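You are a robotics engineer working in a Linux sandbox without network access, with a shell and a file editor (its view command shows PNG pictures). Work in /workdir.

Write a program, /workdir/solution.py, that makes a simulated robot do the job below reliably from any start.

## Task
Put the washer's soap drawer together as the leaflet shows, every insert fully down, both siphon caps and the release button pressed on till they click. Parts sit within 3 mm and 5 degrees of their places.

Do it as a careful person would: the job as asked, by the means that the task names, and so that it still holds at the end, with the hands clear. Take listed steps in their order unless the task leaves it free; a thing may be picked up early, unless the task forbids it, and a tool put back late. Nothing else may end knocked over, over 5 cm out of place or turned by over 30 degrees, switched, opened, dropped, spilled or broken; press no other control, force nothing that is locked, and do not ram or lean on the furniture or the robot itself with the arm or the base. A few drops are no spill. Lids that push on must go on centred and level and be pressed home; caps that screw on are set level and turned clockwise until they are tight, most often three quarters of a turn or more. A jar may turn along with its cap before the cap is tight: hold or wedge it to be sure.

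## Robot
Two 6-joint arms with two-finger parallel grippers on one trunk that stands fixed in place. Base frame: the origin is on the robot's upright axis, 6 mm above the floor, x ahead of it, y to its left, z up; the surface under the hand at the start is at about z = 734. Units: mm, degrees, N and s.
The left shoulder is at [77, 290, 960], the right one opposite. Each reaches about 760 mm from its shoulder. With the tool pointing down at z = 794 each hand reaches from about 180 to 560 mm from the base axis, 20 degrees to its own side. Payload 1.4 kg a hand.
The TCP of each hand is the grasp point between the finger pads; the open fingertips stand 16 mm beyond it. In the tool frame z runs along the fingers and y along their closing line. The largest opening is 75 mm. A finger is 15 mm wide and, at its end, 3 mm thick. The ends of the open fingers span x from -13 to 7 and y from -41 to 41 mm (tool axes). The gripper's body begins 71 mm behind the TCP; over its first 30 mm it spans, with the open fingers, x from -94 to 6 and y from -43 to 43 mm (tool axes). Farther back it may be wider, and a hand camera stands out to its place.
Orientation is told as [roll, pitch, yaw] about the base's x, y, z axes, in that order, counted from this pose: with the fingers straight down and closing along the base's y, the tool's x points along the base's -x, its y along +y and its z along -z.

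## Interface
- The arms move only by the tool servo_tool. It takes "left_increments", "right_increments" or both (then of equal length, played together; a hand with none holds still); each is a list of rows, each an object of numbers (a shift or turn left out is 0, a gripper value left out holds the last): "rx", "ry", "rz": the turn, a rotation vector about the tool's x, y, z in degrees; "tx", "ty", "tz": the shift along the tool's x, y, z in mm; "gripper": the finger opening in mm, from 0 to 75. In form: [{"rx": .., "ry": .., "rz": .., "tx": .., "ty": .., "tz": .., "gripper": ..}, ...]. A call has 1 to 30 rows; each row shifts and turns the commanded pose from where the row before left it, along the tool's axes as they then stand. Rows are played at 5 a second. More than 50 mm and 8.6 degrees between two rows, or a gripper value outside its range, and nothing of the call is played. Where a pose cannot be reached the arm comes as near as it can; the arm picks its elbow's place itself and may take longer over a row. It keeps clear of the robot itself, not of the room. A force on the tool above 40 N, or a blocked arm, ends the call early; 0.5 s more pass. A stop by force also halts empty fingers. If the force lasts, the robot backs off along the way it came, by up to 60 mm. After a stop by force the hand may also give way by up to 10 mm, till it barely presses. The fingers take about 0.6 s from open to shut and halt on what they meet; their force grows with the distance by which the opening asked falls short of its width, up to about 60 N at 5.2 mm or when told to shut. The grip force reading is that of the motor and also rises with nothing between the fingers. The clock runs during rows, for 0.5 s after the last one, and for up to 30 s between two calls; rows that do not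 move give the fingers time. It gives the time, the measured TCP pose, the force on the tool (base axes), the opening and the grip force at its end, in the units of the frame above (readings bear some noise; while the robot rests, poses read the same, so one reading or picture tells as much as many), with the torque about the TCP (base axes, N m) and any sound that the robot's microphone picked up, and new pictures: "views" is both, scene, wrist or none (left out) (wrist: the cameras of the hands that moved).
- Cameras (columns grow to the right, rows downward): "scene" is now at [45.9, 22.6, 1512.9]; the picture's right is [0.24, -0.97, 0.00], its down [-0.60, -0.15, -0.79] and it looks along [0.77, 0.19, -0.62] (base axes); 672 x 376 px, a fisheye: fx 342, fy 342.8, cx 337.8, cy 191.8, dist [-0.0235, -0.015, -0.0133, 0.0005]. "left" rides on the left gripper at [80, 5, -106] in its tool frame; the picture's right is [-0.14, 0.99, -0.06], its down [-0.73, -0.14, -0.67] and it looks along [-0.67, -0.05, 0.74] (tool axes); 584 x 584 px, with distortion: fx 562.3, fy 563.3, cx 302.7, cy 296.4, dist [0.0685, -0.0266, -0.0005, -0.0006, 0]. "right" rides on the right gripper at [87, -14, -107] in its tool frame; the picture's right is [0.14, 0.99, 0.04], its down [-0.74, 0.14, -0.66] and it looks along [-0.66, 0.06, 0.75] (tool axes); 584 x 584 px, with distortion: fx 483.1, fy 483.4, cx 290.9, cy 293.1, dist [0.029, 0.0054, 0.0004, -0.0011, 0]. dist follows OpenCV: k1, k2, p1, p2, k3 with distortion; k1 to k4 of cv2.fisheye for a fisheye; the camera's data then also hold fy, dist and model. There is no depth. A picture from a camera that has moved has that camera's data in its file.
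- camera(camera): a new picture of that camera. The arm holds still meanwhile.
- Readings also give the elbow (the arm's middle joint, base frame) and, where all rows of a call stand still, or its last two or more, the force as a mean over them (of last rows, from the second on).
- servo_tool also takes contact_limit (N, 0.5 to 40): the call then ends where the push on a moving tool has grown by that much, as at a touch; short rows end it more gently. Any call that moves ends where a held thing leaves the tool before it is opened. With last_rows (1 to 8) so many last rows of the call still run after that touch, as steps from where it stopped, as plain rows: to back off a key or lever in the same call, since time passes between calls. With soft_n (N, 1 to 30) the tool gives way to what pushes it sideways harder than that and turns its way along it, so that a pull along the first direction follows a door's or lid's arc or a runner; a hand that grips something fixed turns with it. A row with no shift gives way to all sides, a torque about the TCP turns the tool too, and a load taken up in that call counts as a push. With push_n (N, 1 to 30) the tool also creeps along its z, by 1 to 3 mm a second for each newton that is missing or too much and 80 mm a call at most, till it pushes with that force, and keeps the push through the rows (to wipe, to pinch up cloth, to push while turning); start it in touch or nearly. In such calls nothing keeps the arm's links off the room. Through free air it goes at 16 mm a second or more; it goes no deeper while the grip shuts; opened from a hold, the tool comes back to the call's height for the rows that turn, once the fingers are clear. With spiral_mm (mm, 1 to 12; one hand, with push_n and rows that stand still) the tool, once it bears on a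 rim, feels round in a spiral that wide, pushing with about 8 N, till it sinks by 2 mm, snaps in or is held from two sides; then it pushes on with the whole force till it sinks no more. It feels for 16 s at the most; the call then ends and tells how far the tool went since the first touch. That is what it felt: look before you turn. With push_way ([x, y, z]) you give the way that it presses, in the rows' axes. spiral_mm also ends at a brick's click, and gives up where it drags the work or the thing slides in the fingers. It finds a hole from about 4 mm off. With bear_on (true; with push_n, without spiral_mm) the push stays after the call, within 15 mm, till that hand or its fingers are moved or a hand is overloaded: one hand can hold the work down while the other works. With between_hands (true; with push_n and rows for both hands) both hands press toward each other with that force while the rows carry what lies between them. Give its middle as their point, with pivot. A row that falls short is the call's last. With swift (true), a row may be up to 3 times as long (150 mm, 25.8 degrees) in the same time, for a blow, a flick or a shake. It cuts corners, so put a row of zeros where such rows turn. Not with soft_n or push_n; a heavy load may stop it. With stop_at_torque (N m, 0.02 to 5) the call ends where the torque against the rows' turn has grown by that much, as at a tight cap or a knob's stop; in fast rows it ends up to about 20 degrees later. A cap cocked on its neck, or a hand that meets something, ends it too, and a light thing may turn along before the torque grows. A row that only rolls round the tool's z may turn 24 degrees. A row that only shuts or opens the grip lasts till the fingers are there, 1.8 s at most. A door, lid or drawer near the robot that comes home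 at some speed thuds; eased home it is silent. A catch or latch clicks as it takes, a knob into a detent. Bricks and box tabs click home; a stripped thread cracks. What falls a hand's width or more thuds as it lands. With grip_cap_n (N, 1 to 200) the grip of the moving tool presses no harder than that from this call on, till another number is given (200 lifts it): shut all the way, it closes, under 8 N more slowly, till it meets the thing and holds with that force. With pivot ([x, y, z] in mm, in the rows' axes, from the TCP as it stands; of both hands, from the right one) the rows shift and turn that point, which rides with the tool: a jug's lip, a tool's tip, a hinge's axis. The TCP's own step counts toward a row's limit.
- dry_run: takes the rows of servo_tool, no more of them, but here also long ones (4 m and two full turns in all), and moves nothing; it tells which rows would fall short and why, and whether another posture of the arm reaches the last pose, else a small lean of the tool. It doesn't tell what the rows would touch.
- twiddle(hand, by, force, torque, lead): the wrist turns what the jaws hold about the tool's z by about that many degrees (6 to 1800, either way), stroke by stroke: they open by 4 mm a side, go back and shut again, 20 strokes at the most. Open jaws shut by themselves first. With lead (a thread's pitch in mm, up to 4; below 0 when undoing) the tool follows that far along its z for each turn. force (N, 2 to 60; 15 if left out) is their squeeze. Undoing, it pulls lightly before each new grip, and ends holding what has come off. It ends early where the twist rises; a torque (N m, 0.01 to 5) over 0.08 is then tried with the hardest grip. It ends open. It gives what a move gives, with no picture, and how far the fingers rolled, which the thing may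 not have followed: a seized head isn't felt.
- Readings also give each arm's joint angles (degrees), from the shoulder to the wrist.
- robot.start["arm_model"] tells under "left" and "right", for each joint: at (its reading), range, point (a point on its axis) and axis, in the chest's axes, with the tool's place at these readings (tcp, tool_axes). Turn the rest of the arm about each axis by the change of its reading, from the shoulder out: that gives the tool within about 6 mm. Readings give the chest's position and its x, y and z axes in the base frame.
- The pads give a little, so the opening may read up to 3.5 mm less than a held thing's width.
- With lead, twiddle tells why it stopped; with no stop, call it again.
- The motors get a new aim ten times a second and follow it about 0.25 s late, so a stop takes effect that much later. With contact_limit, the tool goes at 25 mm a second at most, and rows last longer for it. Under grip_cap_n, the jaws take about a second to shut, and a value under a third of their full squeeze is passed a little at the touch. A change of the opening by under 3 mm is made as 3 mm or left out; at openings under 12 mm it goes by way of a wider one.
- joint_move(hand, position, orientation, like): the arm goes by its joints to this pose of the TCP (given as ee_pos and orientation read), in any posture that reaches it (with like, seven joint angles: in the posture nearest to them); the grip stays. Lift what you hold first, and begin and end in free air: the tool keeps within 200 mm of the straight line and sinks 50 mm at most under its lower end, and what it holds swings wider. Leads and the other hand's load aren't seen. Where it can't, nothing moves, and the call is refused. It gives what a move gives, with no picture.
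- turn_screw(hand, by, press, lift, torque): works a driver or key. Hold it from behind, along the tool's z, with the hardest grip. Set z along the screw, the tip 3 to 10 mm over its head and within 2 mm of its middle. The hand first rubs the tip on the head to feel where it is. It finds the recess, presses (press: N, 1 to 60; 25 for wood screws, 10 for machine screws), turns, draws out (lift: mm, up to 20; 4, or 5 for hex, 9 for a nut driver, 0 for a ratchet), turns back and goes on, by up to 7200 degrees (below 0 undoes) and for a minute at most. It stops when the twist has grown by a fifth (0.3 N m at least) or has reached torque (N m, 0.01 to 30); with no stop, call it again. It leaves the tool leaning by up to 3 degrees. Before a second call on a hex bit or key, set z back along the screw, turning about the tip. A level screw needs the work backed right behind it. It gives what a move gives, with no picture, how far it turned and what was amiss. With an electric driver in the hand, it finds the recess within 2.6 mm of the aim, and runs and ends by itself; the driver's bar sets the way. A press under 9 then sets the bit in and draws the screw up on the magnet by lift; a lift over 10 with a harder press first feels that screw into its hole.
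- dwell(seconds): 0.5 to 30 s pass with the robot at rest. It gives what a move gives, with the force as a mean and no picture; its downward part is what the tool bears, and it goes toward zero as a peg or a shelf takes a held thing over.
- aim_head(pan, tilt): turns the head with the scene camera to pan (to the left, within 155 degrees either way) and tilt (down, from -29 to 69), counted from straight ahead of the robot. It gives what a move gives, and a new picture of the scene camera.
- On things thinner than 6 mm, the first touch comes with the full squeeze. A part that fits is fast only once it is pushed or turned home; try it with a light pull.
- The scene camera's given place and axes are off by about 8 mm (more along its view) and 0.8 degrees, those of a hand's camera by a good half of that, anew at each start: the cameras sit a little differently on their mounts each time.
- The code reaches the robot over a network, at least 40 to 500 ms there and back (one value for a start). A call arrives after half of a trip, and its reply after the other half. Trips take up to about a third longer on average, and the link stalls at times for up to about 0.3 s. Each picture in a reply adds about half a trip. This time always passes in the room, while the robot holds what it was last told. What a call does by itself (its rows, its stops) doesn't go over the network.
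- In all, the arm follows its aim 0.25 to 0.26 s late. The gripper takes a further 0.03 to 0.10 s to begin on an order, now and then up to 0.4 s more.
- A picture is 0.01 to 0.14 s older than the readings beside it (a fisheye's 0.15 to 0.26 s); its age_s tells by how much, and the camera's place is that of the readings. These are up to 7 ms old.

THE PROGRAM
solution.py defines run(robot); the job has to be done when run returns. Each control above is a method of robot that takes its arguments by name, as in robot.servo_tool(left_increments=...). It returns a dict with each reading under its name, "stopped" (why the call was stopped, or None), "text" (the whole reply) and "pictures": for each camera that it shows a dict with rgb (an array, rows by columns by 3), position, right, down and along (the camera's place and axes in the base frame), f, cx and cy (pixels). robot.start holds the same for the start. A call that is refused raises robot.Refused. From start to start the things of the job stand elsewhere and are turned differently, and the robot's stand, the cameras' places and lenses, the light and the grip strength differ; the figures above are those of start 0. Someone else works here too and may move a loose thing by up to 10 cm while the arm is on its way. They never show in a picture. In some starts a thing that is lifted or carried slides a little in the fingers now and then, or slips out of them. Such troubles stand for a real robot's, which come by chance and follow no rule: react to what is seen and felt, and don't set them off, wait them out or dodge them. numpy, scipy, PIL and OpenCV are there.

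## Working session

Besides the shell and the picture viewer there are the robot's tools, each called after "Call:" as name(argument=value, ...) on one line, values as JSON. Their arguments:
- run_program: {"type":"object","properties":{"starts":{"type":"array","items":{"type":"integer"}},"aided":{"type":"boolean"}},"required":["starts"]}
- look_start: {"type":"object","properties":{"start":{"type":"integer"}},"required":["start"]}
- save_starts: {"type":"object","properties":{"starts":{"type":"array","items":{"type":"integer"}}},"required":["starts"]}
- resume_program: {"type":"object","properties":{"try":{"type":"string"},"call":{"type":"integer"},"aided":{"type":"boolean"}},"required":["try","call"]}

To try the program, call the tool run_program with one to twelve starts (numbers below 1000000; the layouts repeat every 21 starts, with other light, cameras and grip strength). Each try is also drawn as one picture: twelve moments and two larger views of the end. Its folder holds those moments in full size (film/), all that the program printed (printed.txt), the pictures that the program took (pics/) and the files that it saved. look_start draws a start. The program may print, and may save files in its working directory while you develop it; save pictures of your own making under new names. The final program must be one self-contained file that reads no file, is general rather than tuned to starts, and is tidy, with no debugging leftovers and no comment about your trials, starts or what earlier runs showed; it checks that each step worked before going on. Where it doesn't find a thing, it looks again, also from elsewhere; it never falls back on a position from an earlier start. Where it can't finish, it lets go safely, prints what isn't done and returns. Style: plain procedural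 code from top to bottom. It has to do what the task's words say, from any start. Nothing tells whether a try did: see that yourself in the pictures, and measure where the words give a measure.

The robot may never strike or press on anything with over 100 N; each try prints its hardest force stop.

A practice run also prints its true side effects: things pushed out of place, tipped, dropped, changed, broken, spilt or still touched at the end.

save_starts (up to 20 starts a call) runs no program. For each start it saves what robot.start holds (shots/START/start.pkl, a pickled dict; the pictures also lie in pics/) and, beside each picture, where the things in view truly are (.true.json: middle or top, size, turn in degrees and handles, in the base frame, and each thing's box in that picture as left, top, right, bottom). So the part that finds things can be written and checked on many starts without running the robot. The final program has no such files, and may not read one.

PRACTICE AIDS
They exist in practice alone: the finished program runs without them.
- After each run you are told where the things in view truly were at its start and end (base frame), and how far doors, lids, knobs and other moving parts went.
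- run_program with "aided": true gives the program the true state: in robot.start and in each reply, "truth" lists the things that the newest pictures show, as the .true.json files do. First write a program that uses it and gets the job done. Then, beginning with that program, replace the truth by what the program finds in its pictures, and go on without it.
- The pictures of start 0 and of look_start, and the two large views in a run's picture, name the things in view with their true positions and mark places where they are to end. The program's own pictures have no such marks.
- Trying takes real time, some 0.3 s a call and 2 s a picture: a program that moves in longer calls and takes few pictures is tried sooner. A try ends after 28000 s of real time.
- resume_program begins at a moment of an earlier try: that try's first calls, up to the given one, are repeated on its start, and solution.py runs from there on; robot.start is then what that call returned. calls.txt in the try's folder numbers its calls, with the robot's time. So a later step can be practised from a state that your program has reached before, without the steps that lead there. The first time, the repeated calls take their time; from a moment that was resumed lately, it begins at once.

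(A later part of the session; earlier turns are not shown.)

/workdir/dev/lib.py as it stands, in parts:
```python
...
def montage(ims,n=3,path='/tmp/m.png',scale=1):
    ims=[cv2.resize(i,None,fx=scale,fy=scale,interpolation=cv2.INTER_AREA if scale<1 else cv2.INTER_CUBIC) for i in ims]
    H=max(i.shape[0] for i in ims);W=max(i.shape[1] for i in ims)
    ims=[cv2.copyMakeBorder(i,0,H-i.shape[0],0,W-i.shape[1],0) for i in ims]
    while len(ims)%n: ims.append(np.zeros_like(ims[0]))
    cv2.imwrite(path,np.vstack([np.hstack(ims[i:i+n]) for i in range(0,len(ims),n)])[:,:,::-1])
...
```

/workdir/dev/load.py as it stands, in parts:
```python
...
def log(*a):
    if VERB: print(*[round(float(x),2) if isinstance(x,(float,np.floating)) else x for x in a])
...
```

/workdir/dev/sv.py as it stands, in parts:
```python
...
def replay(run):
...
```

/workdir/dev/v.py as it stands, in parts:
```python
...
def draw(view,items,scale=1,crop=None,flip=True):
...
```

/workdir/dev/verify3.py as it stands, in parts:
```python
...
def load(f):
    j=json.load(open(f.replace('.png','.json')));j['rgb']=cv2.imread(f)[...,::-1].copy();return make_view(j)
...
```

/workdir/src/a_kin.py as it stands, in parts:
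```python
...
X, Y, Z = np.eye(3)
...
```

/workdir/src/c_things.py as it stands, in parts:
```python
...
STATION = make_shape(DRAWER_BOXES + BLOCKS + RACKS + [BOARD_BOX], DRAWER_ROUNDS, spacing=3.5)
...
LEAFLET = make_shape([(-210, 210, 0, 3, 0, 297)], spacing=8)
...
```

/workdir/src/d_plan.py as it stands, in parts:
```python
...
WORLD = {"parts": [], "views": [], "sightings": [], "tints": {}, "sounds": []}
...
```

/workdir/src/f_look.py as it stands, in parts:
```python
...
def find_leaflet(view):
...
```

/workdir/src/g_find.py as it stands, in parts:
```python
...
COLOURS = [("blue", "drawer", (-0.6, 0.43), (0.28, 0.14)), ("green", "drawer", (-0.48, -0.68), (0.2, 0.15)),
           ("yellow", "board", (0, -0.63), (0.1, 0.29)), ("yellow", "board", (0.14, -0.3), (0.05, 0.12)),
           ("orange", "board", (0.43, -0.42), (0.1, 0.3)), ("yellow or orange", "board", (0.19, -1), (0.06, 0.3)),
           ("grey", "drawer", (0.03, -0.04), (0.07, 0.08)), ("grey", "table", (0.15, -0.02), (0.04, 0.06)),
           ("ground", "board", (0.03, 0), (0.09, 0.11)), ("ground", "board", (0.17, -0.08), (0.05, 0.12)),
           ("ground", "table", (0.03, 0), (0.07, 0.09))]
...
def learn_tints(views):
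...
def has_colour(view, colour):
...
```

View /tmp/m.png

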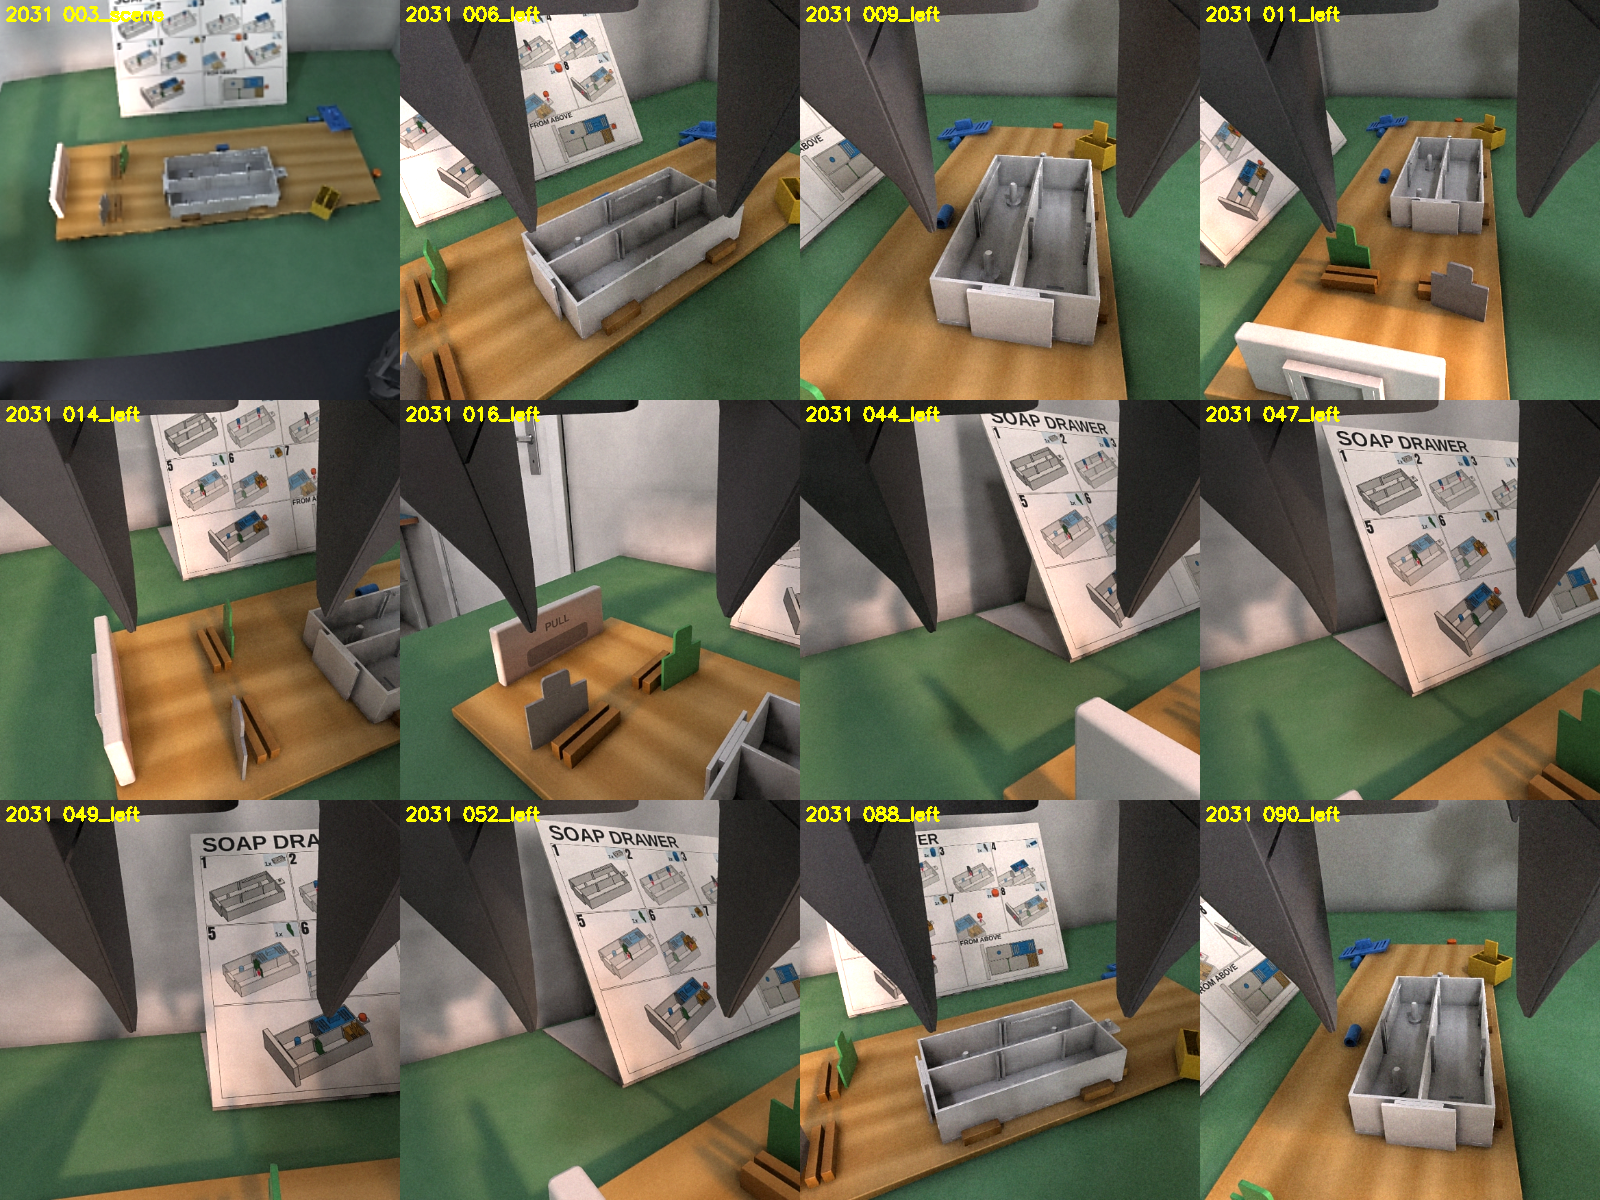

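```bash
cd /workdir && cat dev/x_a.py; cat build.py; for f in dev/x_survey.py dev/sv.py dev/colev.py dev/coldata.py dev/colopt.py; do echo "== $f"; head -40 $f; done; ls runs/032_start2031 | head -30
```

```text
ONLY=None
def resume(robot,tag):
    for a in ARMS.values(): a.setdefault('mend',(np.zeros(3),np.zeros(6)))
    names=[s['name'] for s in STEPS]
    for n in ONLY or range(names.index(tag),8): do_step(robot,STEPS[n])
"""build.py [dev/x_name.py | dev | final]"""
import glob,sys,re
mode=sys.argv[1]
src=''.join(open(f).read() for f in sorted(glob.glob('/workdir/src/*.py'))).rstrip()+'\n'
if mode=='final':
    src=''.join(l for l in src.splitlines(True) if not re.match(r'\s*(log|checkpoint|keep)\(',l))
else:
    src+='\n\n'+(open(mode).read() if mode!='dev' else '')+open('/workdir/dev/tail.py').read()
    if len(sys.argv)>2: src+='\nRESUME=%r\n'%open(sys.argv[2],'rb').read()
compile(src,'solution.py','exec');open('/workdir/solution.py','w').write(src);print(len(src.splitlines()),'lines')
== dev/x_survey.py
def run(robot):
    get_bearings(robot);survey(robot);checkpoint('surveyed')
    for h in HANDS: log(h,np.array2string(ARMS[h]['errors'],precision=2),ARMS[h]['leads'].ravel())
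    print(WORLD['station'],apply(WORLD['drawer'],(11.5,0,24)))
    rng=np.random.default_rng(0)
    for h in HANDS[1:]:
      for k in range(NTEST):
        G=pose(apply(WORLD['drawer'],(rng.uniform(0,120),rng.uniform(-30,30),100)),turn(Z*rng.uniform(-30,90))@turn(Y*rng.uniform(-25,-10))@DOWN)
        travel(robot,h,joints_for(h,shifted(G,Z*30)));go_straight(robot,h,G)
        c=DEV['calls'];m0=correction(h,G,PINCH,1.5)[0];m=settle(robot,h,G,tolerance=0.7,tries=10);c=DEV['calls']-c
        G=shifted(G,-6*Z);go_straight(robot,h,G,3)
        log('settle',m0,c,m,correction(h,G,PINCH,1.5)[0])
NTEST=0
== dev/sv.py
"""offline replay of the survey (and the finder with F=1)"""
exec(open('/workdir/dev/load.py').read())
def picture(f):
    p=json.load(open(f[:-3]+'json'));p['rgb']=cv2.imread(f)[:,:,::-1].copy();return p
class Fake:
    def camera(s,camera): return {'pictures':{camera:s.pic}}
    def aim_head(s,**k): return {'pictures':{'scene':picture(FILES[0])}}
def look_at(robot,hand,*a):
    r,f=QUEUE[hand].pop(0);note_readings(r);ARMS[hand]['q']=ARMS[hand]['q']+EXTRA[hand];robot.pic=picture(f);return hand_view(robot,hand)
def travel(*a): pass
def search_for(robot,part): print('   SEARCH',part['kind'])
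def replay(run):
    global FILES,QUEUE,EXTRA
    EXTRA={h:np.random.randn(6)*(1,.7,.7,2.5,2.5,2.5)*float(os.environ.get('E',0)) for h in HANDS}
    load(run,0);FILES=picfiles(run);R=pickle.load(open(run+'/replies.pkl','rb'));QUEUE={h:[] for h in HANDS};n=0
    for i,r in enumerate(R):
        if r[0] in('camera','aim_head'):
            if r[0]=='camera' and n<13: QUEUE[FILES[n].split('_')[-1][:-4]].append((R[i-1][3],FILES[n]))
            n+=1
    for h in HANDS: ARMS[h].update(errors=np.zeros(24),offsets=np.zeros(6),mend=(np.zeros(3),np.zeros(6)),held=None,mount=ARMS[h]['fingers']['mount'] if 'fingers' in ARMS[h] else ARMS[h]['given mount'])
    note_readings(R[1][3]);robot=Fake();WORLD.update(parts=[],sightings=[],tints={})
    view,board=head_view(robot);station=np.r_[board[:3,3],azimuth_of(board[:3,0])]
    WORLD.update({"station by head": station}, station=station, board=board, drawer=board)
    WORLD.update(leaflet=find_leaflet(view)["pose"], views=[dict(view, board=inv(view["pose"]) @ board)])
    calibrate();survey(robot);return robot
if __name__=='__main__':
    LOG=[];_log=log
    def log(*a):
        LOG.append(a)
        if os.environ.get('V'): _log(*a)
    for run in sys.argv[1:]:
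        if not os.path.exists(run+'/replies.pkl'): continue
        LOG.clear();t=time.time()
        try: robot=replay(run)
        except Trouble as e: print(e);continue
        print(run[5:],' '.join('%.2f'%a[3] for a in LOG if a[0]=='tour'),'%.0fs'%(time.time()-t),ARMS['left']['offsets'],ARMS['right']['offsets'],flush=True)
        if os.environ.get('F'):
            LOG.clear();find_parts(robot);print('     ',' '.join('%s %.2f'%(a[1][:3],a[4]) for a in LOG if 'spot' in a[0]))
        elif os.environ.get('V'): montage([draw(v,[(STATION,WORLD['board'])]) for v in WORLD['views'][6:12]],3)
        if os.environ.get('F'):
== dev/colev.py
exec(open('/workdir/dev/load.py').read())
out=pickle.load(open('/tmp/col.pkl','rb'));R={}
for s,D in out.items():
    for k in list(KINDS)+['board','rack','table']:
        hits=[];cl=[]
        for c in (1,2):
            ref={n:(np.median(D[n][D[n][:,3]==c],0)[:2] if n in D else np.zeros(2)) for n in('board','table','drawer')}
            y=D[k][D[k][:,3]==c][:,:2]
            cl+=list(np.argmin([(((y-ref[n]-t)/sp)**2).sum(1)+2*np.log(sp).sum() for _,n,t,sp in COLOURS],0))
        if len(cl)<20: continue
        if k in KINDS: R.setdefault(k,[]).append((round(float(np.mean([KINDS[k]['colour'] in COLOURS[i][0] for i in cl])),2),s))
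        else:
            for col in ('orange','yellow','green','blue','grey'): R.setdefault(k+' not '+col,[]).append((round(float(np.mean([col not in COLOURS[i][0] for i in cl])),2),s))
for k,v in R.items(): print(k,sorted(v)[len(v)//2][0],sorted(v)[:5])
== dev/coldata.py
__name__='x'
exec(open('/workdir/dev/sv.py').read())
def survey_views(run):
    load(run,0);FILES=picfiles(run);R=pickle.load(open(run+'/replies.pkl','rb'));n=0;views=[];robot=Fake()
    for h in HANDS: ARMS[h]['mend']=(np.zeros(3),np.zeros(6))
    for i,r in enumerate(R):
        if r[0] in('camera','aim_head'):
            if n>=13: break
            if r[0]=='camera':
                note_readings(R[i-1][3]);robot.pic=picture(FILES[n]);views.append(hand_view(robot,FILES[n].split('_')[-1][:-4]))
            else:
                note_readings(R[1][3]);v=dict(make_view(picture(FILES[n])),camera='scene');mask_arms(v)
                s=WORLD['station by head'];fit=fit_edges([edged(v)],STATION,pose(s[:3],turn(Z*s[3])),trust([20,20,15,1,1,5]),(5,4,3,2,2,1.5))
                v['pose']=WORLD['board']@inv(fit['pose'])@v['pose'];views.append(v)
            n+=1
    return views
if len(sys.argv)==1:
    out=pickle.load(open('/tmp/col.pkl','rb')) if os.path.exists('/tmp/col.pkl') else {}
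    for run in sorted(glob.glob('runs/02[2-9]*')+glob.glob('runs/03*')+glob.glob('runs/019*')):
        s=int(run.split('start')[1])
        if s in out or not os.path.exists(run+'/replies.pkl') or not os.path.exists(run+'/state_0029.pkl'): continue
        try: views=survey_views(run)
        except Exception as e: print(run,repr(e));continue
        D={}
        if s==1024:
            c=[c for k,c,t in true_parts(run) if k=='button'][0];WORLD['parts'][-1]['pose']=pose(c-7*Z)
        for v in views:
            t=tints(v['rgb']);t=np.dstack([t,v['rgb'].mean(-1),np.full(t.shape[:2],['scene','left','right'].index(v['camera']))])
            def add(name,pts,screens):
                D.setdefault(name,[]).append(pick_pixels(t,project(v,pts[in_sight(v,pts,screens)])))
            for p in WORLD['parts']:
                S=KINDS[p['kind']]['shape'];add(p['kind'],apply(p['pose'],S['middle']+(S['filling']-S['middle'])*0.7),screens_for(p))
            add('board',apply(WORLD['board'],shift_grid(110,10)*(3,1,0)+(0,40,0)),screens_for(None))
            add('drawer',apply(WORLD['board'],SURFACES['drawer']),[(STATION,WORLD['board'])])
            add('rack',apply(WORLD['board'],np.array([np.linspace(b[::2]+3,b[1::2]-3,6) for b in FIXTURES['boxes']]).reshape(-1,3)),[(DRAWER,WORLD['drawer'])]+shapes_besides())
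            g=shift_grid(450,30)*(1,.6,0);g=g[(np.abs(g[:,0])>370)|(g[:,1]<-100)]-12*Z
            add('table',apply(WORLD['board'],g),screens_for(None))
        out[s]={k:np.vstack(x) for k,x in D.items()}
    pickle.dump(out,open('/tmp/col.pkl','wb'))
== dev/colopt.py
import pickle,numpy as np
out=pickle.load(open('/tmp/col.pkl','rb'));P=[];G=[];K=[];S=[]
ks=['button','strainer','board','rack']
for s,D in out.items():
    for ki,k in enumerate(ks):
        y=np.vstack([D[k][D[k][:,3]==c][:,:2]-np.median(D['board'][D['board'][:,3]==c],0)[:2] for c in (1,2)])
        if k=='board': y=y[(y[:,1]<0.15)][::8]
        if len(y)<20: continue
        P.append(y);G.append(np.full(len(y),len(K)));K.append(ki);S.append(s)
P=np.vstack(P).astype(np.float32);G=np.concatenate(G);K=np.array(K);S=np.array(S);N=np.bincount(G)
def ev(x,show=False):
    x=x.reshape(4,4);c=np.argmin([(((P-r[:2])/r[2:])**2).sum(1)+2*np.log(r[2:]).sum() for r in x],0).clip(0,2)
    e=np.bincount(G,c!=K.clip(0,2)[G])/N
    if show:
        for ki,k in enumerate(ks): o=np.argsort(-e[K==ki])[:5];print(k,'%.3f'%np.median(e[K==ki]),list(zip(S[K==ki][o].tolist(),e[K==ki][o].round(2).tolist())))
    return (e**2*np.array([1,1,30,.7])[K]).sum()
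x=np.array([.42,-.5,.12,.35, .02,-.8,.11,.33, .03,0,.09,.11, .15,-.22,.06,.16]);b=ev(x,1);print(b)
rng=np.random.default_rng(0);free=np.ones(16);free[8:12]=0
for i in range(1500):
    y=(x+rng.normal(size=16)*np.tile([.01,.04,.01,.02],4)*(rng.random(16)<.3)*free).round(2)
    if y.reshape(4,4)[:,2:].min()<.04: continue
    v=ev(y)
    if v<b:x,b=y,v
print(x.reshape(4,4),ev(x,1))
calls.txt
film
film.png
kept.pkl
log.txt
pics
printed.txt
replies.pkl
solution.py
state_0031.pkl
state_0050.pkl
state_0071.pkl
state_0110.pkl
state_0137.pkl
state_0153.pkl
state_0182.pkl
state_0219.pkl
state_0328.pkl
state_0392.pkl
state_0437.pkl
state_0475.pkl
state_0507.pkl
state_0520.pkl
state_0852.pkl
```

```bash
cd /workdir && tail -12 dev/sv.py; cat dev/load.py; time F=1 V=1 python dev/sv.py runs/032_start2031 2>&1 | grep -v "^ *[0-9.]* *tour\|registered" | tail -40
```

```text
        if os.environ.get('V'): _log(*a)
    for run in sys.argv[1:]:
        if not os.path.exists(run+'/replies.pkl'): continue
        LOG.clear();t=time.time()
        try: robot=replay(run)
        except Trouble as e: print(e);continue
        print(run[5:],' '.join('%.2f'%a[3] for a in LOG if a[0]=='tour'),'%.0fs'%(time.time()-t),ARMS['left']['offsets'],ARMS['right']['offsets'],flush=True)
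        if os.environ.get('F'):
            LOG.clear();find_parts(robot);print('     ',' '.join('%s %.2f'%(a[1][:3],a[4]) for a in LOG if 'spot' in a[0]))
        elif os.environ.get('V'): montage([draw(v,[(STATION,WORLD['board'])]) for v in WORLD['views'][6:12]],3)
        if os.environ.get('F'):
            T=true_parts(run);print('      err',[(p['kind'][:3],round(min(norm((apply(p['pose'],KINDS[p['kind']]['shape']['middle'])-c)[:2]) for k,c,t in T if k==p['kind']))) for p in WORLD['parts'] if p['pose'] is not None and min(norm((apply(p['pose'],KINDS[p['kind']]['shape']['middle'])-c)[:2]) for k,c,t in T if k==p['kind'])>4],flush=True)
exec(open('/workdir/dev/v.py').read())
import zlib
def log(*a):
    if VERB: print(*[round(float(x),2) if isinstance(x,(float,np.floating)) else x for x in a])
def keep(*a): pass
VERB=1
np.set_printoptions(precision=1,suppress=True,linewidth=200)
def picfiles(run):
    return sorted([f for f in glob.glob(run+'/pics/*.png') if '/000_' not in f],key=lambda f:int(os.path.basename(f).split('_')[0]))
def fat(run,s):
    f=picfiles(run)[s['pic']-1];p=json.load(open(f[:-3]+'json'))
    v=make_view(dict(position=[0,0,0],right=X,down=Y,along=Z,f=1,cx=0,cy=0,rgb=cv2.imread(f)[:,:,::-1].copy()))
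    v.update({k:x for k,x in s.items() if k!='range'})
    v['range']=np.frombuffer(zlib.decompress(s['range'][1]),np.float32).reshape(s['range'][2]).copy();return v
def load(run,k=0):
    tag,a,w=pickle.load(open(sorted(glob.glob(run+'/state_*.pkl'))[k],'rb'))
    WORLD.clear();WORLD.update(w);WORLD['views']=[fat(run,s) for s in w.get('views',[])]
    for h in HANDS: ARMS[h].clear();ARMS[h].update(a[h])
    for k in KINDS.values(): k.pop('tables',0)
NAME={'cap':'blue siphon cap','button':'orange release button','divider':'grey divider','gate':'green liquid gate','grille':'blue grille','strainer':'yellow strainer','panel':'front panel'}
def truths(run):
    T={}
    for r in pickle.load(open(run+'/replies.pkl','rb')):
        for t in r[3].get('truth',[]) or []: T[(t['name'],tuple(np.round(np.array(t.get('centre',t.get('top')))/8)))]=t
    return list(T.values())
def true_parts(run):
    T=truths(run);d=[t for t in T if t['name']=='soap drawer'][0]
    D=pose(d['centre'],turn(Z*d['yaw']))@pose((-11.5,0,-24));M=WORLD['board']@inv(D);out=[]
    for k in NAME:
        for t in T:
            if t['name']==NAME[k]: out.append((k,apply(M,t['centre']),t))
    return out
   spot grille [ 695.  -410.   739.3] [12 10 11] 0.74 0.74
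   spot strainer [ 450.  -310.   751.3] [11 12  2] 0.68 0.68
   spot gate [605.   95.  751.3] [5 3 4] 0.71 0.71
   spot panel [725.  150.  739.3] [3 4 8] 0.18 0.18
   spot panel [795.  180.  739.3] [5 8 6] 0.17 0.17
   spot panel [660.  110.  751.3] [3 4 7] 0.17 0.28
   spot panel [785.  100.  739.3] [8 4 1] 0.23 0.23
   spot panel [660.  190.  751.3] [3 5 7] 0.1 0.2
   end 1 0.82 1.25
   end 1 0.65 1.55
   end 1 0.87 1.07
   end 1 0.79 1.01
   SEARCH panel
   spot divider [700.  135.  739.3] [3 4 8] 0.18 0.2
   spot divider [770.  160.  739.3] [5 4 8] 0.22 0.22
   spot divider [720.  175.  739.3] [5 8 4] 0.27 0.27
   spot divider [745.  120.  739.3] [3 4 8] 0.22 0.22
   spot divider [665.  110.  751.3] [3 4 7] 0.14 0.18
   SEARCH divider
   spot cap [ 700.  -360.   739.3] [10 12 11] 0.6 0.6
   end -1 0.85 0.88
   end -1 0.58 0.73
   spot cap [ 615.  -120.   751.3] [7 8 3] 0.74 0.74
   end 1 0.86 0.4
   end 1 0.64 0.28
   end -1 0.46 0.95
   end -1 0.38 0.87
   end -1 0.74 0.71
   spot button [ 520.  -475.   739.3] [10 11 12] 0.83 0.83
   end -1 0.83 1.0
   end -1 0.75 0.97
   end -1 0.87 0.99
Traceback (most recent call last):
  File "/workdir/dev/sv.py", line 38, in <module>
    LOG.clear();find_parts(robot);print('     ',' '.join('%s %.2f'%(a[1][:3],a[4]) for a in LOG if 'spot' in a[0]))
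                ~~~~~~~~~~^^^^^^^
  File "/workdir/src/g_find.py", line 338, in find_parts
    if part["merit"] < CLEAR and not inspect(robot, part):
       ~~~~^^^^^^^^^
KeyError: 'merit'
real	0m59.459s
user	0m59.146s
sys	0m0.440s
```

```bash
cd /workdir && sed -n '/^def find_station/,/^def fit_fingers/p' src/f_look.py; grep -n "LEAFLET\|leaflet" src/*.py; cat dev/v.py; cat > /tmp/t1.py <<'E'
__name__='x'
exec(open('/workdir/dev/sv.py').read())
VERB=0
robot=replay('runs/032_start2031')
print(WORLD['leaflet'], WORLD['board'])
V=WORLD['views']
print(find_leaflet(V[0])['score'])
montage([draw(v,[(STATION,WORLD['board']),(LEAFLET,WORLD['leaflet'])]) for v in [V[1],V[4],V[6],V[8]]],2)
cv2.imwrite('/tmp/s.png',cv2.resize(draw(V[0],[(STATION,WORLD['board']),(LEAFLET,WORLD['leaflet'])]),None,fx=2,fy=2))
E
python /tmp/t1.py
```

```text
def find_station(view):
    """The drawer on its board in a view of the head: the best fit over all places and turns within reach."""
    view, shifts, guesses = edged(view), shift_grid(330, 9), []
    for yaw in range(-126, -50, 4):
        guess = pose((470, -40, 750), turn(Z * yaw))
        scores = score_shifts(view, STATION, guess, shifts, 5, 260)
        guesses.append((scores.max(), shifted(guess, shifts[scores.argmax()])))
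    guesses.sort(key=lambda guess: -guess[0])
    fits = [fit_edges([view], STATION, guess, trust([20, 20, 15, 1, 1, 5]), (5, 4, 3, 2, 2, 1.5))
            for _, guess in guesses[:6]]
    return max(fits, key=lambda fit: fit["score"])


def find_leaflet(view):
    view, shifts, guesses = edged(view), shift_grid(220, 5), []
    for yaw in range(-30, 31, 3):
        guess = WORLD["board"] @ pose((80, 230, -BOARD_THICKNESS), turn(Z * yaw) @ turn(X * -LEAFLET_LEAN))
        scores = score_shifts(view, LEAFLET, guess, shifts, 4)
        guesses.append((scores.max(), shifted(guess, shifts[scores.argmax()])))
    guesses.sort(key=lambda guess: -guess[0])
    fits = [fit_edges([view], LEAFLET, guess, trust([10, 10, 0.5, 1, 4, 3])) for _, guess in guesses[:4]]
    return max(fits, key=lambda fit: fit["score"])


def fit_fingers(hand, views):
src/a_kin.py:1:"""Puts the washer's soap drawer together in the order of its leaflet.
src/c_things.py:33:LEAFLET_LEAN = 25.0
src/c_things.py:34:LEAFLET = make_shape([(-210, 210, 0, 3, 0, 297)], spacing=8)
src/c_things.py:35:LEAFLET_FOOT = make_shape([(-215, 215, 0, 260, 0, 3)], spacing=50)
src/c_things.py:88:# The leaflet's steps in their order. seat: the part's place in the drawer. mouth: the height at which its underside
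src/d_plan.py:95:    """All that stands about, except the given part, what the hands hold and the foot of the leaflet's stand."""
src/d_plan.py:96:    return things_besides(part) + [(LEAFLET, WORLD["leaflet"] @ pose(30 * Z)), (TRUNK, np.eye(4))]
src/f_look.py:118:def find_leaflet(view):
src/f_look.py:121:        guess = WORLD["board"] @ pose((80, 230, -BOARD_THICKNESS), turn(Z * yaw) @ turn(X * -LEAFLET_LEAN))
src/f_look.py:122:        scores = score_shifts(view, LEAFLET, guess, shifts, 4)
src/f_look.py:125:    fits = [fit_edges([view], LEAFLET, guess, trust([10, 10, 0.5, 1, 4, 3])) for _, guess in guesses[:4]]
src/f_look.py:183:    leaflet = drawer @ inv(WORLD["board"]) @ WORLD["leaflet"]
src/f_look.py:184:    WORLD.update(station=values[:4], leaflet=leaflet, board=drawer, drawer=drawer)
src/f_look.py:207:    """Park the arms and find the drawer and the leaflet with the head."""
src/f_look.py:219:    WORLD.update(leaflet=find_leaflet(view)["pose"], views=[dict(view, board=inv(view["pose"]) @ board)])
src/g_find.py:66:        unknown |= covered(view, LEAFLET, WORLD["leaflet"]) | beyond_table(view)
src/g_find.py:67:        unknown |= covered(view, LEAFLET_FOOT, WORLD["leaflet"] @ pose(rotation=turn(X * LEAFLET_LEAN)))
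src/z_run.py:40:    """Move parts till this step of the leaflet is done; after a mishap, look again and go on from there."""
import sys,os,time;sys.path.insert(0,'/workdir/dev')
from lib import *
for f in sorted(glob.glob('/workdir/src/*.py')): exec(compile(open(f).read(),f,'exec'))
def draw(view,items,scale=1,crop=None,flip=True):
    im=bright(np.clip(view['rgb'],0,255));im=cv2.resize(im,None,fx=scale,fy=scale,interpolation=cv2.INTER_CUBIC)
    allp=[]
    for k,(shape,place) in enumerate(items):
        own,_=outline(shape,apply(inv(place),view['pose'][:3,3]));P=apply(place,own);px=project(view,P);ok=in_sight(view,P)
        px=(px+.5)*scale-.5;allp.append(px)
        for p in px[ok]: cv2.circle(im,tuple((p*16).round().astype(int)),14 if scale>1 else 8,[(255,0,0),(0,255,0),(255,255,0),(255,0,255),(0,255,255)][k%5],-1,cv2.LINE_AA,4)
    if crop:
        c=np.clip((allp[0].min(0)+allp[0].max(0))/2-crop/2,0,np.array(im.shape[1::-1])-crop).astype(int);im=im[c[1]:c[1]+crop,c[0]:c[0]+crop]
    return np.ascontiguousarray(im[::-1,::-1] if flip and not view['fisheye'] else im)
def rectify(view,T,o,u,v,w,h,s=5,grid=10):
    a,b=np.meshgrid(np.arange(w*s)/s,np.arange(h*s)/s)
    uv=project(view,apply(T,np.array(o)+a[...,None]*u+b[...,None]*v)).astype(np.float32)
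    im=cv2.remap(view['raw'] if 'raw' in view else view['rgb'],uv,None,cv2.INTER_CUBIC).astype(float)
    im=np.clip((im-np.percentile(im,1))*255/(np.percentile(im,99.7)-np.percentile(im,1)),0,255).astype(np.uint8)
    im[::grid*s,::s]=(255,0,0);im[::s,::grid*s]=(255,0,0)
    return im
[[ -0.    0.9   0.5 758.9]
 [ -1.   -0.    0.  -99.1]
 [  0.   -0.5   0.9 742. ]
 [  0.    0.    0.    1. ]] [[   0.     1.     0.   514.6]
 [  -1.     0.     0.  -102.3]
 [   0.     0.     1.   751.3]
 [   0.     0.     0.     1. ]]
0.7497871828556419
```

View /tmp/s.png

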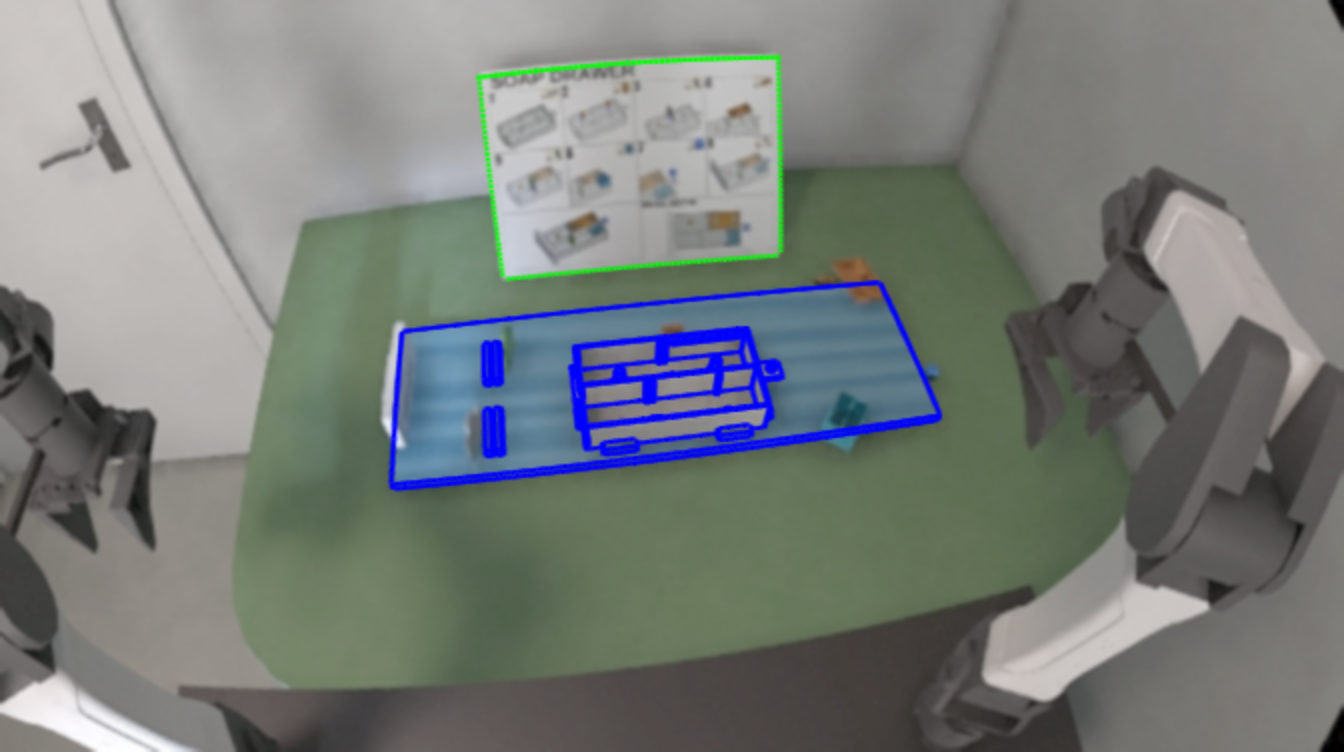

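```bash
cd /workdir && cat > dev/cls.py <<'E'
"""cls.py run i j k l: colour classes of survey views"""
__name__='x'
exec(open('/workdir/dev/sv.py').read())
VERB=0
robot=replay(sys.argv[1]);V=WORLD['views'];learn_tints(V)
print({k:v.round(2).tolist() for k,v in WORLD['tints'].items()})
pal={'blue':(255,0,0),'green':(0,255,0),'yellow':(0,255,255),'orange':(0,128,255),'yellow or orange':(0,190,255),'grey':(255,255,255),'ground':(40,40,40)}
t=[];u=[]
for i in sys.argv[2:]:
    v=V[int(i)];has_colour(v,'grey')
    im=np.array([pal.get(c[0],(160,160,160)) if not (c[0]=='grey' and c[1]=='table') else (255,0,255) for c in COLOURS],np.uint8)[v['colours']]
    f=(lambda a:a[40:376,150:486]) if v['fisheye'] else (lambda a:a[::-1,::-1])
    t.append(cv2.resize(f(im).copy(),(400,400)));r=v['rgb'][...,::-1];u.append(cv2.resize(f(np.clip(r*100/r.mean(),0,255).astype(np.uint8)).copy(),(400,400)))
cv2.imwrite('/tmp/m.png',np.vstack([np.hstack(u),np.hstack(t)]))
E
python dev/cls.py runs/032_start2031 0 3 4 5; ls -la /tmp/col.pkl
```

```text
{('left', 'drawer'): [0.019999999552965164, 0.0], ('scene', 'drawer'): [-0.03999999910593033, 0.05000000074505806], ('right', 'drawer'): [-0.019999999552965164, 0.029999999329447746], ('left', 'board'): [0.30000001192092896, -0.5400000214576721], ('scene', 'board'): [0.20000000298023224, -0.4399999976158142], ('right', 'board'): [0.20999999344348907, -0.5199999809265137], ('left', 'table'): [-0.36000001430511475, -0.33000001311302185], ('scene', 'table'): [-0.4099999964237213, -0.23000000417232513], ('right', 'table'): [-0.4099999964237213, -0.25]}
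-rw-r--r-- 1 agent agent 15427032 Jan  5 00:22 /tmp/col.pkl
```

View /tmp/m.png

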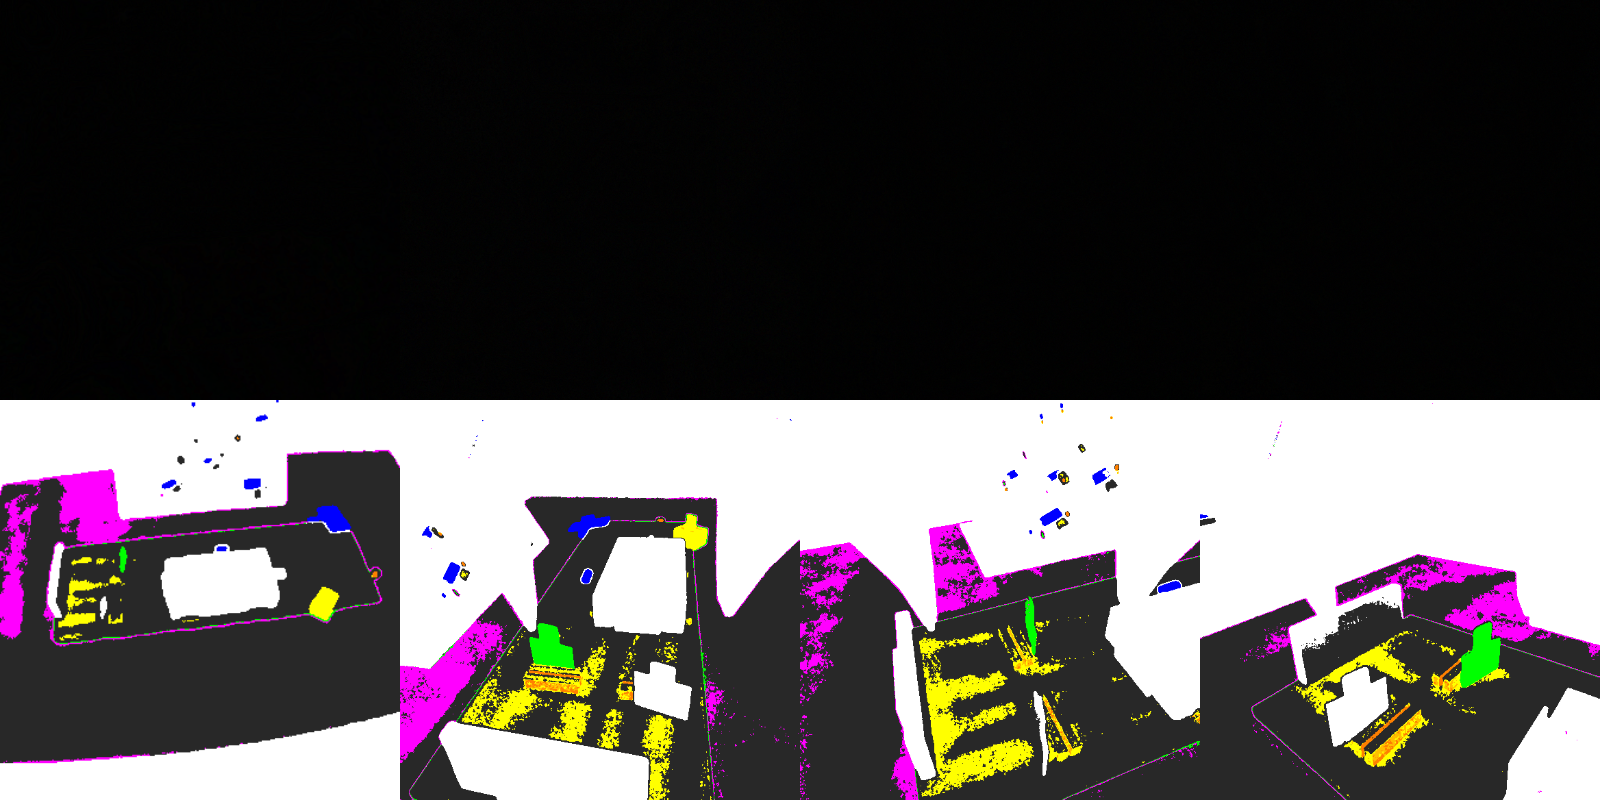

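```bash
cd /workdir && for d in $(ls -d /tmp/src_bak* | sort -V); do echo $d $(stat -c %y $d | cut -c12-16) $(grep -c '"grey", "table"' $d/g_find.py); done; for r in $(ls -d runs/03[2-9]* runs/04* | cut -c1-8 | sort -u); do f=$(ls -d $r*| head -1); echo -n "$r:$(grep -c '"grey", "table"' $f/solution.py) "; done; cat > /tmp/t2.py <<'E'
import pickle,numpy as np
out=pickle.load(open('/tmp/col.pkl','rb'))
print(len(out))
for s,D in sorted(out.items()):
    m=lambda k:np.median(D[k][D[k][:,3]==1],0)[:2]
    print(s,s%21,(m('table')-m('drawer')).round(2),end=' | ')
E
python /tmp/t2.py; python dev/colev.py
```

```text
/tmp/src_bak1 09:14
/tmp/src_bak2 10:23 0
/tmp/src_bak3 11:02 0
/tmp/src_bak4 12:26 0
/tmp/src_bak5 13:12 0
/tmp/src_bak6 16:00 0
/tmp/src_bak7 17:05 0
/tmp/src_bak8 18:46 0
/tmp/src_bak9 21:29 0
/tmp/src_bak10 23:06 0
/tmp/src_bak11 23:48 1
/tmp/src_bak12 00:25 1
/tmp/src_bak13 01:44 1
/tmp/src_bak14 02:15 1
/tmp/src_bak15 02:17 1
runs/032:0 runs/034:0 runs/035:0 runs/036:0 runs/037:1 runs/038:1 runs/039:1 runs/040:1 runs/041:1 runs/042:1 runs/043:1 runs/044:1 runs/045:1 runs/046:1 runs/047:1 runs/048:1 runs/049:1 91
cap 1.0 [(0.83, 13), (0.95, 1026), (0.95, 3014), (0.97, 1024), (0.97, 3019)]
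button 0.98 [(0.54, 1010), (0.59, 269), (0.69, 10), (0.71, 267), (0.75, 4027)]
divider 0.97 [(0.53, 1020), (0.55, 8), (0.69, 13), (0.76, 1021), (0.79, 269)]
grille 0.99 [(0.89, 3014), (0.93, 2033), (0.95, 1029), (0.96, 214), (0.96, 277)]
strainer 0.98 [(0.85, 1024), (0.87, 12), (0.87, 1020), (0.89, 1021), (0.9, 3012)]
panel 1.0 [(0.78, 251), (0.83, 18), (0.84, 8), (0.93, 4016), (0.95, 5)]
gate 0.99 [(0.76, 13), (0.88, 5), (0.88, 229), (0.89, 4016), (0.9, 9)]
board not orange 1.0 [(1.0, 1), (1.0, 2), (1.0, 3), (1.0, 4), (1.0, 5)]
board not yellow 1.0 [(0.95, 3019), (0.96, 1024), (0.99, 3), (0.99, 12), (0.99, 13)]
board not green 1.0 [(1.0, 1), (1.0, 2), (1.0, 3), (1.0, 4), (1.0, 5)]
board not blue 1.0 [(1.0, 1), (1.0, 2), (1.0, 3), (1.0, 4), (1.0, 5)]
board not grey 0.99 [(0.96, 13), (0.97, 4022), (0.98, 15), (0.98, 231), (0.98, 250)]
rack not orange 0.98 [(0.67, 1024), (0.74, 3019), (0.85, 2020), (0.86, 8), (0.86, 2023)]
rack not yellow 0.8 [(0.1, 3019), (0.28, 226), (0.32, 1024), (0.4, 1021), (0.47, 12)]
rack not green 1.0 [(0.98, 3), (0.98, 222), (0.98, 1014), (0.99, 6), (0.99, 228)]
rack not blue 1.0 [(1.0, 1), (1.0, 2), (1.0, 3), (1.0, 4), (1.0, 5)]
rack not grey 1.0 [(0.97, 248), (0.97, 2016), (0.98, 15), (0.98, 210), (0.98, 222)]
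table not orange 1.0 [(1.0, 1), (1.0, 2), (1.0, 3), (1.0, 4), (1.0, 5)]
table not yellow 1.0 [(0.99, 4019), (1.0, 1), (1.0, 2), (1.0, 3), (1.0, 4)]
table not green 1.0 [(0.99, 3014), (1.0, 1), (1.0, 2), (1.0, 3), (1.0, 4)]
table not blue 1.0 [(1.0, 1), (1.0, 2), (1.0, 3), (1.0, 4), (1.0, 5)]
table not grey 0.99 [(0.95, 5), (0.95, 13), (0.95, 230), (0.95, 1024), (0.95, 3015)]grep: /tmp/src_bak1/g_find.py: No such file or directory
Traceback (most recent call last):
  File "/tmp/t2.py", line 6, in <module>
    print(s,s%21,(m('table')-m('drawer')).round(2),end=' | ')
                             ~^^^^^^^^^^
  File "/tmp/t2.py", line 5, in <lambda>
    m=lambda k:np.median(D[k][D[k][:,3]==1],0)[:2]
                         ~^^^
KeyError: 'drawer'
```

```bash
cd /workdir && diff /tmp/src_bak10/g_find.py /tmp/src_bak11/g_find.py | head -60; cat > /tmp/t2.py <<'E'
exec(open('/workdir/dev/load.py').read())
out=pickle.load(open('/tmp/col.pkl','rb'))
T=[]
for s,D in sorted(out.items()):
    for k in ('panel','divider','table'):
        cl=[];Y=[]
        for c in (1,2):
            ref={n:(np.median(D[n][D[n][:,3]==c],0)[:2] if n in D else np.zeros(2)) for n in('board','table','drawer')}
            y=D[k][D[k][:,3]==c][:,:2]
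            cl+=list(np.argmin([(((y-ref[n]-t)/sp)**2).sum(1)+2*np.log(sp).sum() for _,n,t,sp in COLOURS],0));Y+=list(y-ref['table'])
        cl=np.array(cl);Y=np.array(Y)
        if (cl==7).mean()>0.03: print(s,s%21,k,(cl==7).mean().round(2),(cl==10).mean().round(2),np.median(Y[cl==7],0).round(2).tolist(),(ref['table']-ref['drawer']).round(2).tolist())
    T.append(ref['table']-ref['drawer'])
print(np.percentile(T,[0,10,50,90,100],axis=0).round(2).tolist())
E
python /tmp/t2.py | sed 's/\([0-9]\.[0-9][0-9]\)[0-9]*/\1/g'
```

```text
11,12c11,12
<            ("ground", "board", (0.03, 0), (0.09, 0.11)), ("ground", "board", (0.17, -0.08), (0.05, 0.12)),
<            ("ground", "table", (0.03, 0), (0.07, 0.09))]
---
>            ("grey", "table", (0.15, -0.02), (0.04, 0.06)), ("ground", "table", (0.03, 0), (0.07, 0.09)),
>            ("ground", "board", (0.03, 0), (0.09, 0.11)), ("ground", "board", (0.17, -0.08), (0.05, 0.12))]
5 5 table 0.05 0.94 [0.18, -0.01] [-0.3, -0.27]
7 7 table 0.03 0.97 [0.18, -0.1] [-0.25, -0.12]
11 11 panel 0.07 0.0 [0.2, 0.01] [-0.22, -0.06]
12 12 panel 0.05 0.0 [0.2, 0.05] [-0.2, -0.2]
13 13 panel 0.24 0.0 [0.16, 0.09] [-0.24, -0.08]
13 13 table 0.05 0.93 [0.14, -0.06] [-0.24, -0.08]
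19 19 panel 0.04 0.0 [0.2, -0.01] [-0.28, -0.18]
222 12 panel 0.05 0.01 [0.15, 0.07] [-0.21, -0.18]
226 16 table 0.03 0.97 [0.14, -0.08] [-0.28, -0.13]
228 18 panel 0.03 0.01 [0.19, -0.06] [-0.25, -0.1]
230 20 table 0.04 0.95 [0.14, -0.02] [-0.24, -0.15]
250 19 panel 0.06 0.0 [0.21, -0.01] [-0.26, -0.11]
251 20 table 0.03 0.96 [0.11, -0.06] [-0.21, -0.12]
267 15 table 0.03 0.96 [0.12, -0.01] [-0.22, -0.11]
272 20 table 0.04 0.96 [0.16, -0.01] [-0.25, -0.19]
277 4 panel 0.04 0.0 [0.17, -0.0] [-0.23, -0.06]
293 20 panel 0.06 0.01 [0.22, -0.03] [-0.23, -0.16]
1014 6 panel 0.48 0.0 [0.18, 0.02] [-0.2, -0.05]
1014 6 divider 0.12 0.0 [0.18, 0.05] [-0.2, -0.05]
1020 12 panel 0.17 0.0 [0.19, 0.05] [-0.23, -0.18]
1024 16 table 0.05 0.95 [0.11, -0.09] [-0.27, -0.2]
2017 1 panel 0.06 0.0 [0.2, -0.03] [-0.21, -0.04]
2020 4 panel 0.1 0.0 [0.21, -0.04] [-0.2, -0.09]
2021 5 table 0.04 0.96 [0.15, -0.08] [-0.24, -0.16]
2036 20 panel 0.19 0.01 [0.21, -0.03] [-0.19, -0.14]
3015 12 panel 0.13 0.0 [0.2, 0.03] [-0.22, -0.05]
3015 12 divider 0.03 0.0 [0.19, 0.05] [-0.22, -0.05]
3015 12 table 0.04 0.95 [0.15, -0.06] [-0.22, -0.05]
4012 1 table 0.03 0.97 [0.16, -0.06] [-0.31, -0.13]
4016 5 table 0.03 0.96 [0.15, -0.02] [-0.25, -0.18]
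4018 7 table 0.03 0.96 [0.18, -0.04] [-0.27, -0.2]
4023 12 panel 0.13 0.0 [0.2, -0.04] [-0.19, -0.1]
4024 13 table 0.04 0.96 [0.12, -0.0] [-0.34, -0.23]
4030 19 panel 0.04 0.0 [0.2, -0.03] [-0.25, -0.12]
[[-0.36, -0.27], [-0.31, -0.21], [-0.25, -0.13], [-0.2, -0.05], [-0.19, -0.01]]
```

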